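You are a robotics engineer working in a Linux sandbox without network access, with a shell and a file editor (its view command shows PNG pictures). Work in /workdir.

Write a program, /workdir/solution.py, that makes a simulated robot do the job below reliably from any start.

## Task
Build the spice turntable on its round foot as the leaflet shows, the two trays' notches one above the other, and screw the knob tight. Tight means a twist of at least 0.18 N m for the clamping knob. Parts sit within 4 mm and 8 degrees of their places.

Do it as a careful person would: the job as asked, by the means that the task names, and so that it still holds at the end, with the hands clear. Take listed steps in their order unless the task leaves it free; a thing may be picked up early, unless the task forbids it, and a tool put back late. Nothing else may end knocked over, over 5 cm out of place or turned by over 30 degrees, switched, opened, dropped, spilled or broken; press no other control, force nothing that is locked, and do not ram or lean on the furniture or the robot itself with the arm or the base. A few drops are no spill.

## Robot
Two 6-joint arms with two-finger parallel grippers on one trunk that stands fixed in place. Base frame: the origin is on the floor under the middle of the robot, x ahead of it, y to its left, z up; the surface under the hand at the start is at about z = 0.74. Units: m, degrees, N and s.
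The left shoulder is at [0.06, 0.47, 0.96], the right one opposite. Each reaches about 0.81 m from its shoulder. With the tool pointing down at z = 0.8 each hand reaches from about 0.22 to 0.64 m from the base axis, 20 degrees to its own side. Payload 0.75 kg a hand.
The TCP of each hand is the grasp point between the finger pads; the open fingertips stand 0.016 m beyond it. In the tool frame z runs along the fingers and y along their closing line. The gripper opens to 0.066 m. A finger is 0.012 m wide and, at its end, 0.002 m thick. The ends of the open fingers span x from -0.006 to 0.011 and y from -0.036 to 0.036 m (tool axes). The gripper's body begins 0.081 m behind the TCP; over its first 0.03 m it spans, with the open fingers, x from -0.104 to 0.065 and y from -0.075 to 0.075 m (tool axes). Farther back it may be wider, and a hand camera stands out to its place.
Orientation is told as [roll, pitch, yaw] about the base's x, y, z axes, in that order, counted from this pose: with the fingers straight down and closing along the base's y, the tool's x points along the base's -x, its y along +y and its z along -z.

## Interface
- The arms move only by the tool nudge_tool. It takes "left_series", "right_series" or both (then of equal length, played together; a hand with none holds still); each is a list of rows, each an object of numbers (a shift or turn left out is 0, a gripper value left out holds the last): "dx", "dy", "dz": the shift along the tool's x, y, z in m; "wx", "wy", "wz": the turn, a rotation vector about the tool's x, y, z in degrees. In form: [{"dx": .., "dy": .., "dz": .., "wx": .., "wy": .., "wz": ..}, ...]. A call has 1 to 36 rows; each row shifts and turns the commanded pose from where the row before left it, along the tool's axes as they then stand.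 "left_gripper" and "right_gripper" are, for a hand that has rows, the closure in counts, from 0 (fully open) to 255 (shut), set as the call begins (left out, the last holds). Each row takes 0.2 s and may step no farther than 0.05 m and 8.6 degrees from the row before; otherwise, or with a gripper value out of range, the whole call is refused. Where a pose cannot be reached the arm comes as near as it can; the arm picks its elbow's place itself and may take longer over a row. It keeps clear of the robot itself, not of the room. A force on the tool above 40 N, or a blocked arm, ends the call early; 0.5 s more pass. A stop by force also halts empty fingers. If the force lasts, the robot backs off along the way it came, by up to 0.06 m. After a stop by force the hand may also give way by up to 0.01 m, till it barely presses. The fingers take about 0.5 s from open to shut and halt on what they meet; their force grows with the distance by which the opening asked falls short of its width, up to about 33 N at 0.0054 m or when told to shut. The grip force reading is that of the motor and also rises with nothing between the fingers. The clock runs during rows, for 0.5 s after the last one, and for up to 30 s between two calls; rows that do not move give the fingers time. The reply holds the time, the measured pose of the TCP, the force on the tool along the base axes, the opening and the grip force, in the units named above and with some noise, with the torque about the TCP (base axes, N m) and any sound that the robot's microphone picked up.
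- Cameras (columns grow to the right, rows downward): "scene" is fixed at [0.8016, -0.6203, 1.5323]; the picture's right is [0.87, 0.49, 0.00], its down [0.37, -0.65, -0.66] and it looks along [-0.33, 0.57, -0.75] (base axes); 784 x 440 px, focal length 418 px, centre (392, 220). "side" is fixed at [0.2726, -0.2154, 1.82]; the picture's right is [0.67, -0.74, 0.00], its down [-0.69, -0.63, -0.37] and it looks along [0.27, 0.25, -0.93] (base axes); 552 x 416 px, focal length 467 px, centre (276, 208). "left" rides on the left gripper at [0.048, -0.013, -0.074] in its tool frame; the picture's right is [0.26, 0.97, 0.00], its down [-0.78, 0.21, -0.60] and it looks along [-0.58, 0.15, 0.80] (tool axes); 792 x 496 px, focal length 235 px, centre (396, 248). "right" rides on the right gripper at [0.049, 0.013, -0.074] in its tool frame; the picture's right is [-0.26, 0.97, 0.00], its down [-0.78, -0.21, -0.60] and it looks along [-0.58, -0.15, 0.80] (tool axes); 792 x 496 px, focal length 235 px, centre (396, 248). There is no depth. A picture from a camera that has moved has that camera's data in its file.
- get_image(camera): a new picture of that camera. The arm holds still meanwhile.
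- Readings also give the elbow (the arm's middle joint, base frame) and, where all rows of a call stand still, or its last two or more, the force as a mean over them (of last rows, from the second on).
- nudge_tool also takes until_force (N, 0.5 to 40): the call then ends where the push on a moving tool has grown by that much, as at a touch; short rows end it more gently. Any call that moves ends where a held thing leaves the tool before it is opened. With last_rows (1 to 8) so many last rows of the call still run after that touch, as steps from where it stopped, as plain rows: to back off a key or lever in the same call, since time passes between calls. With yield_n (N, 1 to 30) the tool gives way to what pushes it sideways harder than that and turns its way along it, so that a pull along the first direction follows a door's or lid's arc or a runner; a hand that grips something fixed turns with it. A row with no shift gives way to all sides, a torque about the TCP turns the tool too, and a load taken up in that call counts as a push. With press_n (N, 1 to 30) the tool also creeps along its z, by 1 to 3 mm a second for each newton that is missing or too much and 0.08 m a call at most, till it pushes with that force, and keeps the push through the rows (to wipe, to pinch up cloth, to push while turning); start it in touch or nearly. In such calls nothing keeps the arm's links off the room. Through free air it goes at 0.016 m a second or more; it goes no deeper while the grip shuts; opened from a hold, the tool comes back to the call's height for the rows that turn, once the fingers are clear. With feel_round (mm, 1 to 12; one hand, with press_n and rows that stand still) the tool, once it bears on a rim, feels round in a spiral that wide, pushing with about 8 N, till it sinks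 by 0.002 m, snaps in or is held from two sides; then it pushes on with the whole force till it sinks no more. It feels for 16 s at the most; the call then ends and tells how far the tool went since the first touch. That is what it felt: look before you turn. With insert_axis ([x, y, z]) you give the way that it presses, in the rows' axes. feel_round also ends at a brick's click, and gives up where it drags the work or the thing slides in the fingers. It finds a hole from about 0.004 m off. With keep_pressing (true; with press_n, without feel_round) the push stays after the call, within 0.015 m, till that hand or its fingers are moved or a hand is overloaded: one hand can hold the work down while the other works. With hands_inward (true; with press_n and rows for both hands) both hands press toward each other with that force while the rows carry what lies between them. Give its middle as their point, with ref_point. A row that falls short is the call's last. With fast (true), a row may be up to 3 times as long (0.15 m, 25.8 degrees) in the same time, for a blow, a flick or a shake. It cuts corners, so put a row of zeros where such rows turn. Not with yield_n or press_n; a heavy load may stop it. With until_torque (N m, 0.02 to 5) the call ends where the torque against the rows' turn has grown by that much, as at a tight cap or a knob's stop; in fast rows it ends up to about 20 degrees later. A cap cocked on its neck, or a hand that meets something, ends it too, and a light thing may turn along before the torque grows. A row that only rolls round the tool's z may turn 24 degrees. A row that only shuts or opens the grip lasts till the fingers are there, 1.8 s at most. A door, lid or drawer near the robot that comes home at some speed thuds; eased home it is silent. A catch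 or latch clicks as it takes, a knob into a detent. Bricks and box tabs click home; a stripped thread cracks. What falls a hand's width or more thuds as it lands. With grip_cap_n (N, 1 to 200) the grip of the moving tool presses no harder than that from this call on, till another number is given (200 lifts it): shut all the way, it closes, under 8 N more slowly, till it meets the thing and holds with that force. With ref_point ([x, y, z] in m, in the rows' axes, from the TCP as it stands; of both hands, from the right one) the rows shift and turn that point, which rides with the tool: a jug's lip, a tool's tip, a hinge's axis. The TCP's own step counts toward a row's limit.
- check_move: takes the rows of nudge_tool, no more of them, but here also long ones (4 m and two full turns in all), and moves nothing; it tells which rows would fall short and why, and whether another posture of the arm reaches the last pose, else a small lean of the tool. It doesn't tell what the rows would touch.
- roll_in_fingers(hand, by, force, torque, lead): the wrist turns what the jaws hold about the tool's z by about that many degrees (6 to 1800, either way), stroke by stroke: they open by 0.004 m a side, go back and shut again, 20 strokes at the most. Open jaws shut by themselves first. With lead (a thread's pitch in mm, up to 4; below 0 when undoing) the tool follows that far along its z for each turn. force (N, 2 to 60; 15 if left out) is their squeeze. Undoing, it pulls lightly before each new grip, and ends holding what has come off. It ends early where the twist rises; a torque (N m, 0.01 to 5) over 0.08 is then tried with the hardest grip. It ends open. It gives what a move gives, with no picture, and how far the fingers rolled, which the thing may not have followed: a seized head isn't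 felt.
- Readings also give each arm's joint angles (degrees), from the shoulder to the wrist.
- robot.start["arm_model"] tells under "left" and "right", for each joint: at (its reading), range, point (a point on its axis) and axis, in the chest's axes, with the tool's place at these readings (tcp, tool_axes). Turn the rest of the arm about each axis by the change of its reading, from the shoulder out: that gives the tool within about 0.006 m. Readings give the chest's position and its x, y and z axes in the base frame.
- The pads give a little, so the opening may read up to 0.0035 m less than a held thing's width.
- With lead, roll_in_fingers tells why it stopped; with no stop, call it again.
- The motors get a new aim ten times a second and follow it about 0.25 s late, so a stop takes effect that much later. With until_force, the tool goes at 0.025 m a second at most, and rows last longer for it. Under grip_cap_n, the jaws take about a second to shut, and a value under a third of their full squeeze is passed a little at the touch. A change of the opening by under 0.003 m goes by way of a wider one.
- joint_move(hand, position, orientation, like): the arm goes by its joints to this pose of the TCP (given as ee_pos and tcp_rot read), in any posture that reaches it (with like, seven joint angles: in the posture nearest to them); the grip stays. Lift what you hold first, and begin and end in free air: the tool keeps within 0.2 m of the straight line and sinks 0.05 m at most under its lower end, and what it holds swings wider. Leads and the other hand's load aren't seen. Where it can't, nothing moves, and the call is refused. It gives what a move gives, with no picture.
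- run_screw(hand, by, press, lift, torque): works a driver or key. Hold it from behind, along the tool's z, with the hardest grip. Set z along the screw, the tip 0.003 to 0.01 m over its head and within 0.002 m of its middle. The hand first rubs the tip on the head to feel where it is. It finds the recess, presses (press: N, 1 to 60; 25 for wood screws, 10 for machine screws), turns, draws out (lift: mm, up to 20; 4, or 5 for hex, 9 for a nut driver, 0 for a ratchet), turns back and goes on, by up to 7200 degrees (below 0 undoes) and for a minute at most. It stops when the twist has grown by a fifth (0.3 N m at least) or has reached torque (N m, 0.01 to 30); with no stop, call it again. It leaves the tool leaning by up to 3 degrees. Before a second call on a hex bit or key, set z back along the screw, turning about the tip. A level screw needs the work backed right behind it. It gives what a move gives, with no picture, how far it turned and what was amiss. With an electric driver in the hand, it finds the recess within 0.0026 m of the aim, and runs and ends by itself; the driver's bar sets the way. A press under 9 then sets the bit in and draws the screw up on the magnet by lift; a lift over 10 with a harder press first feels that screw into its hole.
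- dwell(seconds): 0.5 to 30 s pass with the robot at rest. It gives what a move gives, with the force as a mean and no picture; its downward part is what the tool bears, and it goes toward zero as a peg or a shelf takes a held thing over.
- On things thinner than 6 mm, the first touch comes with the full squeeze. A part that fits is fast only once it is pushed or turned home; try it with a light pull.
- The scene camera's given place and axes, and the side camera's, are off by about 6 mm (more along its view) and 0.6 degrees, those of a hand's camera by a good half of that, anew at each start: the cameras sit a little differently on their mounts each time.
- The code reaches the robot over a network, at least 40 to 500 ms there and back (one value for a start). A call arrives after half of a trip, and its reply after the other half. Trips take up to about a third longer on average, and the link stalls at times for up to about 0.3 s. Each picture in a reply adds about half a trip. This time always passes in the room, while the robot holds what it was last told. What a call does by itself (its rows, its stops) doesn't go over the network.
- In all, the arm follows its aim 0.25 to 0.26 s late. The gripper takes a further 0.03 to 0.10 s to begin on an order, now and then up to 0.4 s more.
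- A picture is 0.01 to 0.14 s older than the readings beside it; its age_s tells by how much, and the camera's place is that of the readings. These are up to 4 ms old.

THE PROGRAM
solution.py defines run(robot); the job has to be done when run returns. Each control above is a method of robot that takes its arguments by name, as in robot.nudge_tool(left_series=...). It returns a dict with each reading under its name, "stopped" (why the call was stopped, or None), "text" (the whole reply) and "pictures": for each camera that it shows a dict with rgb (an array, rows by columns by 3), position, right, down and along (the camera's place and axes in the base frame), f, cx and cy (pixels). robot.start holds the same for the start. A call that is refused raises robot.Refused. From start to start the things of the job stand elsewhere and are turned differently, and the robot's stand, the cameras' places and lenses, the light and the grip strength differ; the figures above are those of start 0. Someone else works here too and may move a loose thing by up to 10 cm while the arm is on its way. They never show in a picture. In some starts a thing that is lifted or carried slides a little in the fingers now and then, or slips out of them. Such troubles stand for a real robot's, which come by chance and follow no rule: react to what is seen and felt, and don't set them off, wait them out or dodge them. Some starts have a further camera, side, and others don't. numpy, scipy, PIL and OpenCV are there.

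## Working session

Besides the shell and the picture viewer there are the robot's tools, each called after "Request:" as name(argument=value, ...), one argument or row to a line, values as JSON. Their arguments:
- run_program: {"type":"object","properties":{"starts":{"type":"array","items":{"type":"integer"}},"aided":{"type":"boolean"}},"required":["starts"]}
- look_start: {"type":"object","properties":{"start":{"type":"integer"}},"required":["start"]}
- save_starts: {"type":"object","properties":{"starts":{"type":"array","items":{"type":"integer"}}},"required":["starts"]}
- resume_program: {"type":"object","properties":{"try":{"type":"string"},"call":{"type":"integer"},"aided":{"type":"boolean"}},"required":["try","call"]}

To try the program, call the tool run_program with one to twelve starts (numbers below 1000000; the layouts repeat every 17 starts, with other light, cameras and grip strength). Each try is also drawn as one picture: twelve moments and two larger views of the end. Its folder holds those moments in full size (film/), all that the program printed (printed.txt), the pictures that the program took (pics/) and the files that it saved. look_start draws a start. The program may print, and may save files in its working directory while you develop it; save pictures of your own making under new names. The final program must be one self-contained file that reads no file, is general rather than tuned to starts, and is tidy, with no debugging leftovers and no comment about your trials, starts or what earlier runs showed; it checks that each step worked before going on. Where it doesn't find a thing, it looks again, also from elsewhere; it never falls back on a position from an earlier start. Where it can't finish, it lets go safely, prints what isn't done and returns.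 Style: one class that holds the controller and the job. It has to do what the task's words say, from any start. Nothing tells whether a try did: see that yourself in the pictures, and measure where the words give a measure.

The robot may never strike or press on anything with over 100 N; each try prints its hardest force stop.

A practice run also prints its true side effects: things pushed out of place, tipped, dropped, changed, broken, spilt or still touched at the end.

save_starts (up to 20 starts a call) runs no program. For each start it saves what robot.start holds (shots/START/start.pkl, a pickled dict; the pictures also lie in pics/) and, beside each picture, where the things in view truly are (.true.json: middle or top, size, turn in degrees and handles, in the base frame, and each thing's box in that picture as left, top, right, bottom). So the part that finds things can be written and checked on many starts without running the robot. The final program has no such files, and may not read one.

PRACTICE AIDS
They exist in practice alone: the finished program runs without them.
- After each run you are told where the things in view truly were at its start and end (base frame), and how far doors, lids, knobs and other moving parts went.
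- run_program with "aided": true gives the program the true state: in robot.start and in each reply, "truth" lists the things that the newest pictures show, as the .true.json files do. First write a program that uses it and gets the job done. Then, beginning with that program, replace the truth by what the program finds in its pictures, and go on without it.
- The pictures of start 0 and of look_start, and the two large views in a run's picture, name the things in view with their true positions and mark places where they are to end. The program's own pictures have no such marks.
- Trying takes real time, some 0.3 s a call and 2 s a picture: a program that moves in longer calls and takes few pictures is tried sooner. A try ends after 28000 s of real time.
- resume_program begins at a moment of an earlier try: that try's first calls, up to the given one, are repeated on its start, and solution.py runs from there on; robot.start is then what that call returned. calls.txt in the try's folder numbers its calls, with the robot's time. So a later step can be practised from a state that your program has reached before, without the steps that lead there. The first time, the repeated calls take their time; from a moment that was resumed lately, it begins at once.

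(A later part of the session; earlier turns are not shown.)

```bash
cd /workdir && cat src/00*.py src/10_geometry.py src/20_shapes.py src/35_tables.py 2>/dev/null
```

```text
"""Builds the spice turntable with two soft arms.

Edge models of the parts are fitted to the camera pictures. One Kalman filter holds the places
of all parts together with the errors of the arms and cameras, so every look also calibrates
the robot. Each step of the leaflet is planned, carried out, looked at and, if need be, redone.
Lengths are in metres and angles in radians, except in the drawings of the parts (millimetres).
"""
from functools import lru_cache, partial
from itertools import product
from types import SimpleNamespace as Record

import cv2
import numpy as np
from numpy.linalg import norm
from scipy.sparse.csgraph import dijkstra
from scipy.spatial.transform import Rotation

MM, DEG = 1e-3, np.pi / 180
X, Y, Z = np.eye(3)
TABLE, WALL = 0.74, 0.635


# ---------------------------------------------------------------- poses

def unit(vectors):
    return vectors / np.maximum(norm(vectors, axis=-1, keepdims=True), 1e-12)


def shift(offset):
    """The pose (or stack of poses) that shifts by an offset."""
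    offset = np.asarray(offset, float)
    pose = np.tile(np.eye(4), offset.shape[:-1] + (1, 1))
    pose[..., :3, 3] = offset
    return pose


def turn(axis, angle=1.0):
    """The pose (or stack of poses) that turns by the rotation vector axis * angle."""
    vector = np.asarray(angle, float)[..., None] * axis
    pose = shift(np.zeros(vector.shape))
    matrices = Rotation.from_rotvec(vector.reshape(-1, 3)).as_matrix()
    pose[..., :3, :3] = matrices.reshape(vector.shape + (3,))
    return pose


def inverse(pose):
    back = np.array(pose)
    back[..., :3, :3] = np.swapaxes(pose[..., :3, :3], -1, -2)
    back[..., :3, 3:] = -back[..., :3, :3] @ pose[..., :3, 3:]
    return back


def carry(pose, points):
    """Points given in a pose's own axes, in the axes that the pose is given in."""
    if np.ndim(points) == 1:
        return pose[..., :3, :3] @ points + pose[..., :3, 3]
    return points @ np.swapaxes(pose[..., :3, :3], -1, -2) + pose[..., None, :3, 3]


def from_twist(twist):
    return shift(twist[..., :3]) @ turn(twist[..., 3:])


def to_twist(pose):
    return np.concatenate([pose[..., :3, 3], Rotation.from_matrix(pose[..., :3, :3]).as_rotvec()], -1)


def between(start, end, count):
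    """Evenly spaced poses on the straight way from one pose to another."""
    return start @ from_twist(np.linspace(0, 1, count)[:, None] * to_twist(inverse(start) @ end))


def effort_of(poses):
    """The steps between poses, counted in brisk rows."""
    steps = to_twist(inverse(poses[:-1]) @ poses[1:])
    return np.maximum(norm(steps[:, :3], axis=1) / 0.03, norm(steps[:, 3:], axis=1) / (6 * DEG))


def wrap(angle, period=2 * np.pi):
    return (angle + period / 2) % period - period / 2


def yaw_of(pose):
    return np.arctan2(pose[..., 1, 0] - pose[..., 0, 1], pose[..., 0, 0] + pose[..., 1, 1])


def tilt_of(pose):
    return np.arccos(np.clip(pose[..., 2, 2], -1, 1))


def upright(pose):
    return shift(pose[..., :3, 3]) @ turn(Z, yaw_of(pose))


def doubt(across, along, tilt, spin):
    """Standard deviations of a pose, from millimetres across and along its z, and degrees."""
    return np.array([across * MM, across * MM, along * MM, tilt * DEG, tilt * DEG, spin * DEG])


# ---------------------------------------------------------------- the arm

JOINT_AXES = np.array([Z, Y, Y, X, Y, X])
JOINT_STEPS = shift([(0, 0, 0), (0, 0, 0), (0.05955, 0, 0.3), (0.3, 0, 0), (0, 0, 0), (0, 0, 0)])
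UPPER_ARM, ELBOW_SET, FOREARM, HAND = np.hypot(0.05955, 0.3), np.arctan2(0.05955, 0.3), 0.3, 0.1997
FLANGE = shift(HAND * X) @ turn(Y, 90 * DEG)
# The range in use keeps clear of the stretched elbow and the straight wrist.
JOINT_LOW = np.array([-100, -70, -68, -160, 7, -168]) * DEG
JOINT_HIGH = np.array([100, 69, 80, 160, 122, 168]) * DEG
JOINT_FRICTION = np.array([0.24, 0.56, 0.44, 0.08, 0.08, 0.24]) * DEG
JOINT_SAG = np.array([0, 3.0, -1.5, 0, 0, 0]) * DEG
JOINT_STIFFNESS = np.array([65, 265, 227, 65, 60, 25])
OPEN = 0.066


def joint_steps(joints):
    return JOINT_STEPS @ turn(JOINT_AXES, joints)


def chain(steps):
    """The poses of a chain's links from the steps between them."""
    links = np.array(steps)
    for k in range(1, links.shape[-3]):
        links[..., k, :, :] = links[..., k - 1, :, :] @ links[..., k, :, :]
    return links


def tool_pose(joints):
    """The tool of an ideal arm, seen from its shoulder."""
    return chain(joint_steps(joints))[..., 5, :, :] @ FLANGE


def joints_for(pose):
    """The inverse of tool_pose; a pose out of reach gives a stretched elbow."""
    wrist = pose[..., :3, 3] - HAND * pose[..., :3, 2]
    span = np.clip(norm(wrist, axis=-1), 0.02, UPPER_ARM + FOREARM - 1e-9)
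    waist = np.arctan2(wrist[..., 1], wrist[..., 0])
    rise = np.arccos((span ** 2 + UPPER_ARM ** 2 - FOREARM ** 2) / (2 * span * UPPER_ARM))
    shoulder = np.arctan2(norm(wrist[..., :2], axis=-1), wrist[..., 2]) - rise - ELBOW_SET
    bend = np.arccos((span ** 2 - UPPER_ARM ** 2 - FOREARM ** 2) / (2 * UPPER_ARM * FOREARM))
    elbow = bend + ELBOW_SET - np.pi / 2
    rest = turn(Y, -shoulder - elbow) @ turn(Z, -waist) @ pose @ inverse(FLANGE)
    return np.stack([waist, shoulder, elbow, np.arctan2(rest[..., 1, 0], -rest[..., 2, 0]),
                     np.arccos(np.clip(rest[..., 0, 0], -1, 1)),
                     np.arctan2(rest[..., 0, 1], rest[..., 0, 2])], -1)


def strain(joints):
    """0 for an easy posture, growing to about 1 at the end of the range, infinite beyond."""
    room = np.minimum(joints - JOINT_LOW, JOINT_HIGH - joints)
    return np.where(room.min(-1) > 0, np.exp(-np.abs(room) / (10 * DEG)).sum(-1), np.inf)


def give(joints, point, force):
    """How far the command must lead for a point that rides on the tool to push with a force."""
    links = chain(joint_steps(joints))
    levers = carry(tool_pose(joints), point)[..., None, :] - links[..., :3, 3]
    axes = np.einsum("...ijk,ik->...ij", links[..., :3, :3], JOINT_AXES)
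    return np.sum(axes * np.cross(levers, force[..., None, :]), -1) / JOINT_STIFFNESS


def sag(joints):
    """How far the joints hang below their command."""
    return norm(carry(tool_pose(joints), -0.1 * Z)[..., :2], axis=-1)[..., None] * JOINT_SAG


# ---------------------------------------------------------------- drawings of the parts (mm)

def circle(radius, z, count=48):
    angles = np.arange(count) * 2 * np.pi / count
    return np.c_[radius * np.cos(angles), radius * np.sin(angles), np.full(count, z)]


def square(half, z, count=48):
    ring = circle(1.0, z, count)
    ring[:, :2] *= half / np.abs(ring[:, :2]).max(1, keepdims=True)
    return ring


def loft(rings, caps=False, closed=True):
    """The four-cornered faces of a skin stretched over rings of points."""
    rings = np.array(rings, float)
    if caps:
        middles = np.broadcast_to(rings.mean(1, keepdims=True), rings.shape)
        rings = np.concatenate([middles[:1], rings, middles[-1:]])
    low, high = rings[:-1], rings[1:]
    faces = np.stack([low, np.roll(low, -1, 1), np.roll(high, -1, 1), high], 2)
    return (faces if closed else faces[:, :-1]).reshape(-1, 4, 3)


def lathe(profile, count=48):
    return loft([circle(radius, z, count) for radius, z in profile])


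def three_quarters(profile):
    return loft([circle(radius, z, 96)[:73] for radius, z in profile], closed=False)


def sleeve(profile):
    """A turned body with the square hole that fits the pole."""
    outside = [circle(radius, z) for radius, z in profile]
    return loft(outside + [square(8.4, profile[-1][1]), square(8.4, 0), outside[0]])


def box(x0, x1, y0, y1, z0, z1):
    return loft([[(x0, y0, z), (x1, y0, z), (x1, y1, z), (x0, y1, z)] for z in (z0, z1)], caps=True)


def make_shape(solids, marks=(), rings=(), boxes=(), notch=False):
    """Faces and edges for seeing a thing, rings (r0, r1, z0, z1) and boxes for keeping clear of it."""
    faces, ends, sides = [], [], []
    for number, quads in enumerate([*solids, *marks]):
        normals = np.cross(quads[:, 2] - quads[:, 0], quads[:, 3] - quads[:, 1])
        if np.sum(normals * (quads.mean(1) - quads.mean((0, 1)))) < 0:
            quads, normals = quads[:, ::-1], -normals
        real = norm(normals, axis=1) > 1e-6
        quads, normals, edges = quads[real], unit(normals[real]), {}
        if number < len(solids):
            faces.append(quads)
        for quad, keys, normal in zip(quads, np.round(quads * 1e4 + 0.123).tolist(), normals):
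            for k in range(4):
                if keys[k - 1] != keys[k]:
                    key = frozenset((tuple(keys[k - 1]), tuple(keys[k])))
                    edges.setdefault(key, [quad[[k - 1, k]]]).append(normal)
        for line, *around in edges.values():
            if len(around) == 1 or around[0] @ around[1] < 0.99999:
                ends.append(line)
                sides.append([around[0], around[-1]])
    ends, faces = np.array(ends) * MM, np.concatenate(faces) * MM
    cuts = np.ceil(norm(ends[:, 1] - ends[:, 0], axis=1) / 0.0123).astype(int)
    which, piece = np.repeat(np.arange(len(ends)), cuts), np.concatenate([np.arange(n) for n in cuts])
    step, sides = (ends[which, 1] - ends[which, 0]) / cuts[which, None], np.array(sides)[which]
    bend = np.sum(sides[:, 0] * sides[:, 1], 1)
    normals = unit(np.cross(faces[:, 2] - faces[:, 0], faces[:, 3] - faces[:, 1]))
    middle = (faces.min((0, 1)) + faces.max((0, 1))) / 2
    start = ends[which, 0] + piece[:, None] * step
    return Record(start=start, step=step, sides=sides, sharp=bend < 0.8, mark=bend > 0.99999, faces=faces,
                  normals=normals, levels=np.einsum("ijk,ik->ij", faces, normals).min(1), middle=middle,
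                  radius=norm(faces - middle, axis=2).max(), height=faces[..., 2].max(),
                  breadth=norm((faces - middle)[..., :2], axis=2).max(), points=thin_out(start, 90), notch=notch,
                  rings=np.reshape(rings, (-1, 2, 2)) * MM, boxes=np.reshape(boxes, (-1, 3, 2)) * MM)


def thin_out(points, count):
    """So many of the points, lying far apart."""
    gaps, chosen = norm(points - points.mean(0), axis=1) + 1, []
    for _ in range(min(count, len(points))):
        chosen.append(points[gaps.argmax()])
        gaps = np.minimum(gaps, norm(points - chosen[-1], axis=1))
    return np.array(chosen)


def finger_y(z, outer):
    """How far a finger's inner (0) or outer (1) face lies outside the opening at its tip."""
    return 7.75 * (15.6 - z) / 75 + outer * np.interp(z, [-42, -30, -20, -3.5, 16], [19, 18.2, 14.7, 9.1, 1.8])


def draw_finger(side):
    def arc(x, z, radius, angles):
        return [(x + radius * np.cos(a * DEG), z + radius * np.sin(a * DEG)) for a in angles]

    def line(a, b, heights):
        return [(np.interp(z, [a[1], b[1]], [a[0], b[0]]), z) for z in heights]

    def ring(points, outer):
        return [(x, side * finger_y(z, outer), z) for x, z in points]

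    bulge, heel = (-90, -60, -35, -10, 10, 28, 45), arc(-19.56, -52.4, 6.6, (167, 190, 215, 240, 270))
    back, front, neck = (-1.4, 15.8), (8.4, 15.8), (19.3, -38.8)
    peak, rear, knee = (2.15, -1.8), (-17.6, -55.7), (10.4, -43.3)
    edge = [back, *line(heel[0], back, (-3.5, -20, -30, -42)), *heel, *arc(18.8, -49.9, 9.1, bulge),
            (23.9, -43.7), neck, *line(neck, front, (-30, -20, -3.5)), front]
    window = [peak, peak, *line(rear, peak, (-20, -30, -42)), *[rear] * 5, *arc(18.1, -54, 1.7, bulge),
              knee, knee, *line(knee, peak, (-30, -20)), peak, peak]
    root = [(-19.2, -80), (19.2, -80), (19.2, -59), (-19.2, -59)]
    hole = lathe([(1.1, 0), (0, 0)], 12)[..., [0, 2, 1]]
    return make_shape([loft([ring(edge, 0), ring(edge, 1), ring(window, 1), ring(window, 0), ring(edge, 0)]),
                       loft([ring(root, 0), ring(root, 1)], caps=True)],
                      [hole + (x, side * finger_y(-62.1, 0), -62.1) for x in (-12.1, 0, 12.1)])


def draw_tray():
    walls = [(15, 105, 0, 2.6, 0, 26), (-2.6, 0, -105, -15, 0, 26)]
    guides = [guide for (a, b), (c, d) in product(((24, 36), (86.4, 98.4)), ((2.9, 6.9), (-6.9, -2.9)))
              for guide in ((c, d, a, b, 4, 14.4), (-b, -a, c, d, 4, 14.4))]
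    dish = three_quarters([(12, 0), (105, 0), (105, 26), (102.5, 26), (102.5, 4), (12, 4)])
    return make_shape([dish, sleeve([(17, 0), (17, 24)])] + [box(*block) for block in walls + guides],
                      rings=[(-17, 17, 0, 24), (0, 105, 0, 4), (102.5, 105, 0, 26)], boxes=walls + guides, notch=True)


def draw_board(side):
    blocks = [(-150, 150, -165, 165, 0, 12)]
    blocks += [(side * x + a, side * x + b, c - 115, d - 115, 12, 24) for x, (a, b), (c, d)
               in product((-60, -115), ((3.3, 11), (-11, -3.3)), ((20.2, 35.8), (-35.8, -20.2)))]
    pegs = [(-35, 50, 6.5, 25), (119, 125, 6.5, 25), (28, -125, 6.5, 25)] if side > 0 else \
        [(35, 50, 6.5, 25), (-15, -120, 6.5, 25), (-120, 130, 19.5, 47)]
    return make_shape([box(*block) for block in blocks] + [lathe([(0, 12), (r, 12), (r, z), (0, z)], 16) + (x, y, 0)
                                                           for x, y, r, z in pegs],
                      boxes=blocks + [(x - r, x + r, y - r, y + r, 12, z) for x, y, r, z in pegs])


def draw_support():
    fin = loft([[(16.1, y, 1.5), (29, y, 16), (29, y, 25.5), (16.1, y, 25.5)] for y in (-4.9, 4.9)], caps=True)
    fins = [carry(turn(Z, k * np.pi / 2), fin) for k in range(4)]
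    return make_shape([sleeve([(16.1, 0), (24.1, 16), (24.1, 26)])] + fins, rings=[(-24, 24, 12, 26), (-19, 19, 0, 12)],
                      boxes=[(-29, 29, -5, 5, 12, 25.5), (-5, 5, -29, 29, 12, 25.5)])


def draw_pole():
    return make_shape([lathe([(0, 0), (10, 0), (10, 35), (17, 35), (17, 39), (0, 39)], 32),
                       loft([square(8, 39, 8), square(8, 211, 8), square(5.5, 214.5, 8)], caps=True),
                       lathe([(0, 214.5), (4.8, 214.5), (4.8, 230), (0, 230)], 24)],
                      rings=[(-10, 10, 0, 35), (-17, 17, 35, 39), (-5, 5, 210, 230)], boxes=[(-8, 8, -8, 8, 39, 213)])


def draw_knob():
    return make_shape([lathe([(0, 0), (10.8, 0), (10.8, 7.8), (20.6, 7.8), (20.6, 21.6), (17.1, 21.6), (17.1, 24), (0, 24)])],
                      rings=[(-20.8, 20.8, 7.8, 24), (-11, 11, 0, 8)])


def draw_foot():
    profile = [(0, 0), (69.6, 0), (69.6, 11.3), (29, 16.2), (29, 46), (22.4, 46), (22.4, 40.2), (10.2, 40.2), (10.2, 15), (0, 15)]
    return make_shape([lathe(profile, 64)], rings=[(-70, 70, 0, 13), (-50, 50, 0, 16), (-29, 29, 0, 46)])


def draw_bearing():
    return make_shape([lathe([(21.4, 0), (21.4, 16), (10.95, 16), (10.95, 0), (21.4, 0)])],
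                      [lathe([(19.05, z), (13.4, z)]) for z in (0, 16)], rings=[(-22, 22, 0, 16)])


def draw_spacer(radius, height):
    return make_shape([sleeve([(radius, 0), (radius, height)])], rings=[(-radius, radius, 0, height)])


def draw_divider():
    rings = [[(sx * (40 - cut), sy * (2.5 - cut), z) for sx, sy in ((-1, -1), (1, -1), (1, 1), (-1, 1))]
             for cut, z in ((0, 0), (0, 37), (1, 38))]
    return make_shape([loft(rings, caps=True)], boxes=[(-40, 40, -2.3, 2.3, 0, 38)])


def draw_leaflet():
    sheet = carry(shift(5.6 * Z) @ turn(Y, -60 * DEG), box(0, 297, -210, 210, -2, 0))
    return make_shape([sheet, box(40, 44, -2, 2, 0, 4)],
                      boxes=[(z / 1.73, 155, -210, 210, z, z + 22) for z in range(0, 260, 22)])


def draw_stand():
    size = (-300, 170, -600, 600, -93, 0)
    return make_shape([box(*size)], boxes=[size])


DRAWINGS = {
    "foot": draw_foot, "bearing": draw_bearing, "pole": draw_pole, "support": draw_support,
    "tray": draw_tray, "knob": draw_knob, "divider": draw_divider,
    "tube": lambda: draw_spacer(14.5, 60), "collar": lambda: draw_spacer(16, 16),
    "left board": lambda: draw_board(1), "right board": lambda: draw_board(-1),
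    "leaflet": draw_leaflet, "stand": draw_stand,
    "near finger": lambda: draw_finger(-1), "far finger": lambda: draw_finger(1),
}


@lru_cache(None)
def shape_of(kind):
    return DRAWINGS[kind]()


def box_distance(points, limits):
    out = np.abs(points - limits.mean(1)) - (limits[:, 1] - limits[:, 0]) / 2
    return norm(np.maximum(out, 0), axis=1) + np.minimum(out.max(1), 0)


def distance(shape, points):
    """How far points lie outside a shape. A notch cuts all rings but the first."""
    section = np.c_[np.hypot(points[:, 0], points[:, 1]), points[:, 2]]
    gaps = [box_distance(section, ring) for ring in shape.rings]
    if shape.notch:
        gaps[1:] = [np.maximum(gap, np.minimum(points[:, 0], -points[:, 1])) for gap in gaps[1:]]
    return np.min(gaps + [box_distance(points, block) for block in shape.boxes], 0)


@lru_cache(None)
def hand_balls(side, opening_mm):
    """Balls (x, y, z, radius) in the tool's axes that cover the fingers, the gripper and its cameras."""
    balls = []
    for z, sign, outer in product((15.8, 12, 8, 3, -2, -8, -15, -22, -30, -39, -50, -62), (-1, 1), (0, 1)):
        back, front = np.interp(z, [-51, 15.8], [-26, -1.4]), np.interp(z, [-50, -39, 15.8], [28, 19.3, 8.4])
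        balls += [(x, sign * (opening_mm / 2 + finger_y(z, outer)), z, 0) for x in np.linspace(back, front, 3 + outer)]
    balls += [(x, y, -97, 17) for x, y in product((-16, 14), np.linspace(-60, 60, 7))]
    balls += [(x, y, z, 16) for (x, z), y in product(((-95, -111), (-77, -120), (-55, -128)), (-10, 10))]
    balls += [(51, -13 * side, -79, 17), (36, -13 * side, -92, 16), (0, 0, -130, 38), (0, 0, -165, 36)]
    return np.array(balls) * MM


# ---------------------------------------------------------------- ways to hold the parts

HAND_WOBBLE = doubt(0.5, 0.5, 0.12, 0.15)
GRIP_PLAY = np.array([1 * MM, 0.4 * MM, 1 * MM, 1.2 * DEG, 2.5 * DEG, 1.5 * DEG])
POLE_PLAY, SEAT_PLAY, TABLE_PLAY = doubt(0.2, 0.1, 0.7, 3), doubt(0.3, 0.6, 0.6, 1.5), doubt(3, 0.3, 0.3, 3)
TIGHT_TWIST, FIRM_TWIST = 0.22, 0.27
SURE_MATCH, GOOD_MATCH, FAIR_MATCH = 0.7, 0.58, 0.45
PINCH = np.array([3 * MM, 0, 11 * MM])
POINTING_DOWN = turn(Y, np.pi)

INVENTORY = {"right board": 1, "left board": 1, "leaflet": 1, "tray": 2, "foot": 1, "divider": 4,
             "pole": 1, "support": 2, "tube": 1, "bearing": 1, "collar": 1, "knob": 1}
FURNITURE, LARGE, SMALL = list(INVENTORY)[:3], list(INVENTORY)[3:5], list(INVENTORY)[5:]

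# Width between the fingers and heights of the grip (mm), its headings and best lean (degrees),
# how often the part repeats round its axis, and whether it may go in upside down.
PARTS = {
    "foot": Record(width=58, heights=[31], headings=range(0, 360, 15), lean=20, repeats=24, flips=False),
    "bearing": Record(width=44, heights=[13], headings=range(0, 360, 15), lean=15, repeats=24, flips=True),
    "pole": Record(width=16, heights=[125, 160, 200, 95], headings=range(0, 360, 10), lean=35, repeats=4, flips=False),
    "support": Record(width=48, heights=[20], headings=range(5, 360, 10), lean=30, repeats=4, flips=False),
    "tray": Record(width=34, heights=[14, 19], headings=range(0, 360, 5), lean=30, repeats=1, flips=False),
    "divider": Record(width=5, heights=[22], headings=(0, 180), lean=25, repeats=2, flips=True),
    "tube": Record(width=29, heights=[48, 32], headings=range(5, 360, 10), lean=30, repeats=4, flips=True),
    "collar": Record(width=32, heights=[10, 13], headings=range(5, 360, 10), lean=25, repeats=4, flips=True),
    "knob": Record(width=41, heights=[13, 18], headings=range(0, 360, 15), lean=0, repeats=24, flips=False),
}
# Grips for parts that lie flat or upside down, with the poses in the part's axes that they are counted from.
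SPARE_GRIPS = {
    "divider": Record(width=38, heights=[4.5, 5.5], headings=(0, 180), lean=15,
                      frames=np.concatenate(shift([[(x, 0, 0.019)] for x in (-0.029, 0.029)]) @ turn(X, [np.pi / 2, -np.pi / 2]))),
    "support": Record(width=48, heights=[-17], headings=range(5, 360, 10), lean=15, frames=turn(X, [np.pi])),
    "knob": Record(width=41, heights=[-14], headings=range(0, 360, 15), lean=15, frames=turn(X, [np.pi])),
}

POLE_SEAT, KNOB_HOME = shift(0.0214 * Z), 0.2163
# The leaflet's steps after the foot: the part, what carries it, its seat there, how far above the
# seat it first meets the work, and how far it may slide down by itself.
STEPS = [Record(name=name, kind=name.split()[-1], anchor=anchor, seat=seat, entry=entry * MM, drop=drop * MM)
         for name, anchor, seat, entry, drop in (
    ("bearing", "foot", shift(0.04 * Z), 6, 0),
    ("pole", "foot", POLE_SEAT, 35, 0),
    ("lower support", "pole", shift(0.0403 * Z), 190, 40),
    ("lower tray", "pole", shift(0.0663 * Z), 164, 40),
    ("first divider", "tray", turn(Z, 90 * DEG) @ shift((0.0605, 0, 0.0035)), 24, 0),
    ("second divider", "tray", turn(Z, 180 * DEG) @ shift((0.0605, 0, 0.0035)), 24, 0),
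    ("tube", "pole", shift(0.0903 * Z), 140, 40),
    ("upper support", "pole", shift(0.1503 * Z), 80, 20),
    ("upper tray", "pole", shift(0.1763 * Z), 54, 20),
    ("third divider", "tray", turn(Z, 90 * DEG) @ shift((0.0605, 0, 0.0035)), 24, 0),
    ("fourth divider", "tray", turn(Z, 180 * DEG) @ shift((0.0605, 0, 0.0035)), 24, 0),
    ("collar", "pole", shift(0.2003 * Z), 30, 10),
    ("knob", "pole", shift(0.2255 * Z), 5, 0))]
# Places for the foot where both hands reach the top of the pole from straight above.
SITES = shift([(0.305, y, TABLE) for y in (-0.03, 0.03, -0.06, 0.06)])


def cheapest(plans):
    return min((plan for plan in plans if plan and np.isfinite(plan.cost)), key=lambda plan: plan.cost, default=None)


def alike(kind):
    """The poses, in a part's own axes, in which it looks and fits the same."""
    part = PARTS[kind]
    poses = turn(Z, np.arange(part.repeats) * 2 * np.pi / part.repeats)
    return np.r_[poses, poses @ shift(shape_of(kind).height * Z) @ turn(X, np.pi)] if part.flips else poses


@lru_cache(None)
def grasps_of(kind, side, spare):
    """The tool's poses on a part, before and after shutting, that touch it with the pads alone, and their costs."""
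    part, shape = (SPARE_GRIPS if spare else PARTS)[kind], shape_of(kind)
    frames = (part.frames if spare else alike(kind)[::part.repeats])[:, None]
    leans = [*range(-60, -20, 15), -20, -10, *range(0, 81, 5)]
    rank, heading, lean = np.array(list(product(range(len(part.heights)), part.headings, leans))).T
    poses = (shift(np.outer(np.take(part.heights, rank), Z * MM)) @ turn(Z, heading * DEG) @ turn(Y, -lean * DEG)
             @ POINTING_DOWN @ shift(-PINCH))
    costs = 0.3 * rank + np.minimum(((lean - part.lean) / 22) ** 2, 1 + np.abs(lean - part.lean) / 30)
    # The square pole turns its flats to the fingers as they shut.
    skew = wrap(heading, 90) * (kind == "pole")
    holds, costs, fits = turn(Z, -skew * DEG) @ poses, costs + np.abs(skew) / 15, np.abs(skew) < 35
    for extra, back, least in ((0, 0, -0.6), (5, 0, 1), (5, 12, 1), (5, 25, 1)):
        balls = hand_balls(side, part.width + extra)
        points = carry(frames[0] @ holds @ shift(-back * MM * Z), balls[:, :3])
        gaps = distance(shape, points.reshape(-1, 3)).reshape(len(poses), -1) - balls[:, 3]
        fits &= gaps.min(1) > least * MM
    return np.concatenate(frames @ poses[fits]), np.concatenate(frames @ holds[fits]), np.tile(costs[fits], len(frames))
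```

```bash
cd /workdir && cat src/40_filter.py src/45_look.py
```

```text
class TurntableBuilder:
    """The controller and the job."""

    def __init__(self, robot):
        self.robot = robot
        self.random = np.random.default_rng(0)
        self.nodes, self.things, self.arms, self.cameras = [], [], [], {}
        self.errors, self.covariance = np.zeros((0, 4, 4)), np.zeros((0, 0))
        for name, side in (("left", 1), ("right", -1)):
            self.arms.append(self.add_arm(name, side))
        for name, picture in robot.start["pictures"].items():
            if name not in self.cameras:
                self.cameras[name] = self.add_node(None, self.camera_pose(picture), doubt(5, 11, 0.5, 0.5), arm=None)
        self.add_thing("stand", shift(0.833 * Z), doubt(2, 2, 0.1, 0.1))
        for kind, count in INVENTORY.items():
            for _ in range(count):
                self.forget(self.add_thing(kind, np.eye(4), np.zeros(6)))

    # ------------------------------------------------------------ the filter

    def add_node(self, parent, step, deviations, **more):
        """A pose in the filter: its parent's pose, then a known step, then an estimated error."""
        node = Record(slot=len(self.nodes), parent=parent, step=step, **more)
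        self.nodes.append(node)
        self.errors = np.concatenate([self.errors, [np.eye(4)]])
        self.covariance = np.pad(self.covariance, (0, 6))
        self.loosen(node, deviations)
        return node

    def drop_nodes(self, count):
        """Keeps only so many of the filter's nodes."""
        self.nodes, self.errors = self.nodes[:count], self.errors[:count]
        self.covariance = self.covariance[:6 * count, :6 * count]

    def add_arm(self, name, side):
        start = self.robot.start
        arm = Record(name=name, side=side, links=[], held=None, joints=None, bias=np.zeros(6), push=np.zeros(3),
                     shoulder=shift((0.06, 0.47 * side, 0.96)))
        arm.base = self.add_node(None, arm.shoulder, doubt(3, 3, 0.1, 0.1))
        for axis in JOINT_AXES:
            deviations = doubt(0.4, 0.4, 0.05, 0.05) + np.r_[0, 0, 0, axis] * (2.5 if axis[0] else 1.0) * DEG
            arm.links.append(self.add_node((arm.links or [arm.base])[-1], np.eye(4), deviations))
        arm.hand = self.add_node(arm.links[-1], FLANGE, HAND_WOBBLE)
        arm.pinch = self.add_node(arm.hand, shift(PINCH), np.zeros(6))
        arm.fingers = [self.add_node(arm.hand, np.eye(4), np.zeros(6), kind=kind, shape=shape_of(kind))
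                       for kind in ("near finger", "far finger")]
        self.read_arm(arm, start)
        arm.drag, arm.command = np.zeros(6), self.command_for(arm, arm.joints)
        picture = start["pictures"].get(name) or self.robot.get_image(camera=name)["pictures"][name]
        mount = inverse(arm.shoulder @ tool_pose(arm.joints)) @ self.camera_pose(picture)
        self.cameras[name] = self.add_node(arm.hand, mount, doubt(2.5, 3.5, 0.3, 0.3), arm=arm)
        return arm

    def add_thing(self, kind, pose, deviations):
        thing = self.add_node(None, pose, deviations, kind=kind, shape=shape_of(kind), known=True, built=False, misses=0)
        self.things.append(thing)
        return thing

    def pose(self, node):
        return np.eye(4) if node is None else self.pose(node.parent) @ node.step @ self.errors[node.slot]

    @staticmethod
    def span(node):
        return slice(6 * node.slot, 6 * node.slot + 6)

    def loosen(self, node, deviations):
        self.covariance[self.span(node), self.span(node)] += np.diag(np.square(deviations))

    def fade(self, node, keep, deviations):
        """Keeps only a share of what is known about a node's error."""
        self.errors[node.slot] = from_twist(keep * to_twist(self.errors[node.slot]))
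        self.covariance[self.span(node)] *= keep
        self.covariance[:, self.span(node)] *= keep
        self.loosen(node, deviations * np.sqrt(1 - keep ** 2))

    def assume(self, thing, parent, pose, deviations):
        """Takes a thing to be at a pose, riding on a parent from now on."""
        thing.parent, thing.step, thing.known, thing.misses = parent, inverse(self.pose(parent)) @ pose, True, 0
        self.fade(thing, 0, deviations)

    def motion(self, node):
        """How a node moves, as a twist about the base's origin, with each error in the filter."""
        result = np.zeros((6, len(self.covariance)))
        while node is not None:
            pose, block = self.pose(node), result[:, self.span(node)]
            block[:3, :3] = block[3:, 3:] = pose[:3, :3]
            block[:3, 3:] = np.cross(pose[:3, 3], pose[:3, :3].T).T
            node = node.parent
        return result

    def read_arm(self, arm, reply):
        reading = shift(reply[arm.name + "_ee_pos"])
        reading[:3, :3] = Rotation.from_euler("xyz", reply[arm.name + "_tcp_rot"], degrees=True).as_matrix() * (-1, 1, -1)
        joints = joints_for(inverse(arm.shoulder) @ reading)
        if arm.joints is not None:
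            self.fade(arm.hand, np.exp(-0.02 - np.abs(joints - arm.joints).max() / 0.6), HAND_WOBBLE)
        arm.joints, arm.width, arm.force = joints, reply[arm.name + "_width"], np.array(reply[arm.name + "_force"])
        arm.twist = reply[arm.name + "_torque"][2]
        for finger, sign in zip(arm.fingers, (-1, 1)):
            finger.step = shift(sign * arm.width / 2 * Y)
        for link, step in zip(arm.links, joint_steps(joints)):
            link.step = step

    # ------------------------------------------------------------ seeing

    @staticmethod
    def camera_pose(picture):
        pose = shift(picture["position"])
        pose[:3, :3] = Rotation.from_matrix(np.c_[picture["right"], picture["down"], picture["along"]]).as_matrix()
        return pose

    def take_view(self, name, picture=None):
        picture = picture or self.robot.get_image(camera=name)["pictures"][name]
        camera = self.cameras[name]
        view = Record(name=name, camera=camera, live=True, good=not camera.arm, focal=picture["f"], fields={},
                      centre=np.array([picture["cx"], picture["cy"]]) - 0.5,
                      image=cv2.GaussianBlur(np.asarray(picture["rgb"], np.float32), (0, 0), 0.6))
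        balls = np.concatenate([self.arm_balls(arm, arm.joints[None], arm.width)[0]
                                for arm in self.arms if arm is not camera.arm])
        view.balls = balls[balls[:, 3] > 0]
        self.aim_views([view])
        return view

    def aim_views(self, views):
        """Brings views up to date with the filter."""
        for view in views:
            pose = self.pose(view.camera)
            if view.live:
                view.fingers = [(finger.shape, self.pose(finger)) for arm in self.arms for finger in arm.fingers]
            else:
                view.fingers = [(shape, pose @ inverse(view.pose) @ place) for shape, place in view.fingers]
            view.pose = pose

    def trace(self, things, views):
        """The outlines of things in the views that show them."""
        blockers = [(thing.shape, self.pose(thing)) for thing in self.things if thing.known]
        traces = []
        for view, thing in product(views, things):
            trace = outline(view, thing.shape, self.pose(thing), view.fingers + blockers)
            trace.view, trace.thing = view, thing
            if len(trace.local) >= 12:
                traces.append(trace)
        return traces

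    def match(self, traces):
        """The share of the outlines that lies on edges of the pictures."""
        found = total = 1e-9
        for trace in traces:
            pixels, depth = project(trace.view, carry(self.pose(trace.thing), trace.local))
            offsets, clear = seek_edges(trace.view, pixels, trace.normal, 1.2)
            weights = np.where(trace.rim, 1.0, 0.5)
            slack = np.minimum(0.8 + 0.25 * MM * trace.view.focal / depth, 2)
            found += np.sum(weights * np.minimum(1.5 * clear, 1) * (np.abs(offsets) < slack))
            total += weights.sum()
        return found / (total + 4)

    def sweep(self, traces, size, reach):
        """A coarse search, as far as the filter and a reach in pixels allow, for where the outlines meet edges."""
        probes, across = [], []
        for trace in traces:
            some = slice(None, None, len(trace.local) // 100 + 1)
            pixels, _, slopes = pixel_slopes(trace.view, carry(self.pose(trace.thing), trace.local[some]))
            probes.append((trace.view, pixels, slopes @ trace.lever, doubled(trace.normal[some])))
            across.extend(np.einsum("ij,ijk->ik", trace.normal[some], slopes @ trace.lever))
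        _, blurs, ways = np.linalg.svd(np.array(across) / np.sqrt(len(across)), full_matrices=False)
        if norm(blurs) < 1.8:
            return np.zeros(size)
        ways, blurs = ways[blurs > 0.25], blurs[blurs > 0.25]
        blur = norm(np.minimum(blurs, reach))
        tries = self.random.normal(size=(int(np.clip(200 * blur, 400, 3000)), len(ways))) * np.minimum(reach / blurs, 1.1)
        tries[0] = 0
        for scale in [s for s in (16, 16, 8, 8, 8, 4, 4, 4) if s < blur / 1.5] + [2, 2, 2, 1, 1]:
            score = -0.15 * np.sum(tries ** 2, 1)
            for view, pixels, slopes, normals in probes:
                moved = pixels + (tries @ (slopes.reshape(-1, size) @ ways.T).T).reshape(len(tries), -1, 2)
                score += np.einsum("ijk,jk->i", sample(edge_field(view, scale), (moved + 0.5) / scale - 0.5), normals)
            best = tries[np.argsort(-score)[:20]]
            scatter = self.random.normal(size=(400, len(ways))) * self.random.uniform(0.15, 1, (400, 1))
            tries = np.r_[best, np.repeat(best, 20, 0) + scatter * np.minimum(scale / blurs, 0.9)]
        return best[0] @ ways

    def fit(self, things, views, need, reach=np.inf):
        """Fits things to views and returns the match. The filter takes in a good fit."""
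        traces = self.trace(things, views)
        if not traces:
            return 0.0
        motions = {(id(t.view), t.thing.slot): self.motion(t.thing) - self.motion(t.view.camera) for t in traces}
        stacked = np.concatenate(list(motions.values()))
        sizes, ways = np.linalg.eigh(stacked @ self.covariance @ stacked.T)
        gain = self.covariance @ stacked.T @ ways[:, sizes > 1e-13] / np.sqrt(sizes[sizes > 1e-13])
        before, size = self.errors, gain.shape[1]

        def apply(change):
            self.errors = before @ from_twist((gain @ change).reshape(-1, 6))
            self.aim_views(views)

        def with_levers(found):
            found = [t for t in found if (id(t.view), t.thing.slot) in motions]
            for t in found:
                t.lever = motions[id(t.view), t.thing.slot] @ gain
            return found

        change = self.sweep(with_levers(traces), size, reach)
        for spread, anew in ((3, change.any()), (2.5, False), (2, False), (1.5, True), (1.2, False), (1.2, False)):
            apply(change)
            traces = with_levers(self.trace(things, views)) if anew else traces
            information, pull = np.eye(size), -change
            for trace in traces:
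                pixels, depth, slopes = pixel_slopes(trace.view, carry(self.pose(trace.thing), trace.local))
                slopes = np.einsum("ij,ijk->ik", trace.normal, slopes) @ trace.lever
                offsets, clear = seek_edges(trace.view, pixels, trace.normal, spread)
                noise = 0.3 ** 2 + (0.12 * MM * trace.view.focal / depth) ** 2
                weights = clear / (1 + offsets ** 2 / (0.3 * spread ** 2 + 3 * noise)) ** 2
                weights *= min(1, 30 / max(weights.sum(), 1)) / noise
                # A whole outline may show a little too large or too small.
                swell = np.sum(trace.normal * (pixels - pixels.mean(0)), 1)
                swell *= np.sqrt(noise / np.mean(swell ** 2 + 1))
                weighted = slopes.T * weights
                weighted -= np.outer(weighted @ swell, weights * swell) / (1 + weights @ swell ** 2)
                information += weighted @ slopes
                pull = pull + weighted @ offsets
            change = change + np.linalg.solve(information, pull)
        apply(change)
        quality = self.match(traces) if change @ change < 30 + size else 0.0
        if quality >= need:
            self.covariance -= gain @ (np.eye(size) - np.linalg.inv(information)) @ gain.T
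        else:
            apply(np.zeros(size))
        return quality


    def find_mount(self, arm, view):
        """Finds how a hand's camera sits from the fingers in its picture."""
        camera, deviations = self.cameras[arm.name], doubt(2.4, 2.6, 0.3, 0.3)
        for need, ahead in product((0.62, 0.55, 0.5), (0, 4, -4, 8, -8, 12, -12, 16, -16)):
            self.fade(camera, 0, deviations)
            self.errors[camera.slot] = shift(ahead * MM * Z)
            self.aim_views([view])
            if self.fit(arm.fingers, [view], need) >= need:
                self.loosen(camera, doubt(0.3, 0.3, 0.2, 0.2))
                self.fit(arm.fingers, [view], need)
                return True
        self.fade(camera, 0, deviations)
        return False

    def follow(self, things, views, node, slacks):
        """Fits things that ride on a node, giving it ever more slack till they match well. Returns the match."""
        start, best, need = (self.errors, self.covariance), None, FAIR_MATCH
        for slack in slacks:
            self.errors, self.covariance = start[0].copy(), start[1].copy()
            self.aim_views(views)
            self.loosen(node, slack)
            quality = self.fit(things, views, need)
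            if best is None or quality >= need:
                best, need = (quality, self.errors, self.covariance), max(GOOD_MATCH, quality + 0.1)
            if quality >= SURE_MATCH:
                break
        quality, self.errors, self.covariance = best
        self.aim_views(views)
        return quality

    def look(self, name):
        """A view, corrected by the things that stand free in it. Counts which of them fail to show."""
        view = self.take_view(name)
        traces = self.trace([thing for thing in self.all_of(*INVENTORY) if thing.known and not thing.parent], [view])
        for trace in traces:
            trace.length = len(trace.local) * trace.gap
            trace.spread = np.sqrt(np.diag(self.covariance)[self.span(trace.thing)][:3].sum())
        for trace in sorted(traces, key=lambda trace: -trace.length / (trace.spread + 2 * MM)):
            thing, plain = trace.thing, trace.length > 170 + 3000 * trace.thing.shape.breadth
            quality = self.follow([thing], [view], thing, np.outer(range(1 + plain), TABLE_PLAY))
            thing.misses = (thing.misses + (quality < 0.3 and trace.length > 100)) * (quality < FAIR_MATCH)
        return view

    def shows(self, things, views):
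        return self.match(self.trace(things, views)) >= FAIR_MATCH

    def follow_load(self, arm, views):
        return self.follow([arm.held], views, arm.pinch, np.outer((1.5, 4, 8), GRIP_PLAY)) >= FAIR_MATCH

    def stack(self):
        """The parts that are in their places on the foot."""
        return [thing for thing in self.built(*PARTS) if thing.parent]

    def find_heading(self, pole, views):
        """Finds anew how the stack is turned on its bearing."""
        home = self.pose(pole.parent) @ POLE_SEAT @ turn(Z, yaw_of(inverse(self.pose(pole.parent)) @ self.pose(pole)))

        def rate(angle, need=np.inf):
            self.assume(pole, pole.parent, home @ turn(Z, angle * DEG), doubt(0.7, 0.5, 1.5, 6))
            return self.fit(self.stack(), views, need) - 0.03 * abs(np.sign(angle))

        rate(max(range(-45, 315 if self.built("tray") else 45, 15), key=rate), FAIR_MATCH)

    def watch(self, afresh=False):
        """Looks with both hands at the stack, at what lies loose on it and at the loads. Returns the views."""
        views = [self.look(arm.name) for arm in self.arms]
        for pole in self.built("pole"):
            for thing in self.stack():
                if thing is not pole:
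                    self.fade(thing, 0.8, SEAT_PLAY * (2.5 if thing.kind == "divider" else 1))
            if self.follow(self.stack(), views, pole, np.outer((1, 3), POLE_PLAY)) < GOOD_MATCH or afresh:
                self.find_heading(pole, views)
        for thing in self.things:
            if thing.known and not thing.built and thing.parent in self.things:
                self.follow([thing], views, thing, [SEAT_PLAY, doubt(2, 8, 5, 5), doubt(2, 30, 5, 10)])
        for arm in self.arms:
            if arm.held:
                self.follow_load(arm, views)
        return views

    def sees(self, arm, thing):
        """Tells whether a thing shows at or near its place, and corrects that place."""
        if not thing.parent:
            views = [self.look(arm.name)]
            return self.follow([thing], views, thing, np.outer((0.3, 1.5), TABLE_PLAY)) >= FAIR_MATCH
        if thing is arm.held and self.follow_load(arm, [self.look(arm.name)]):
            return True
        return self.shows(self.stack() if thing.built else [thing], self.watch())

    def forget(self, thing):
        self.assume(thing, None, self.pose(thing), np.zeros(6))
        thing.known, thing.misses = False, 3
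```

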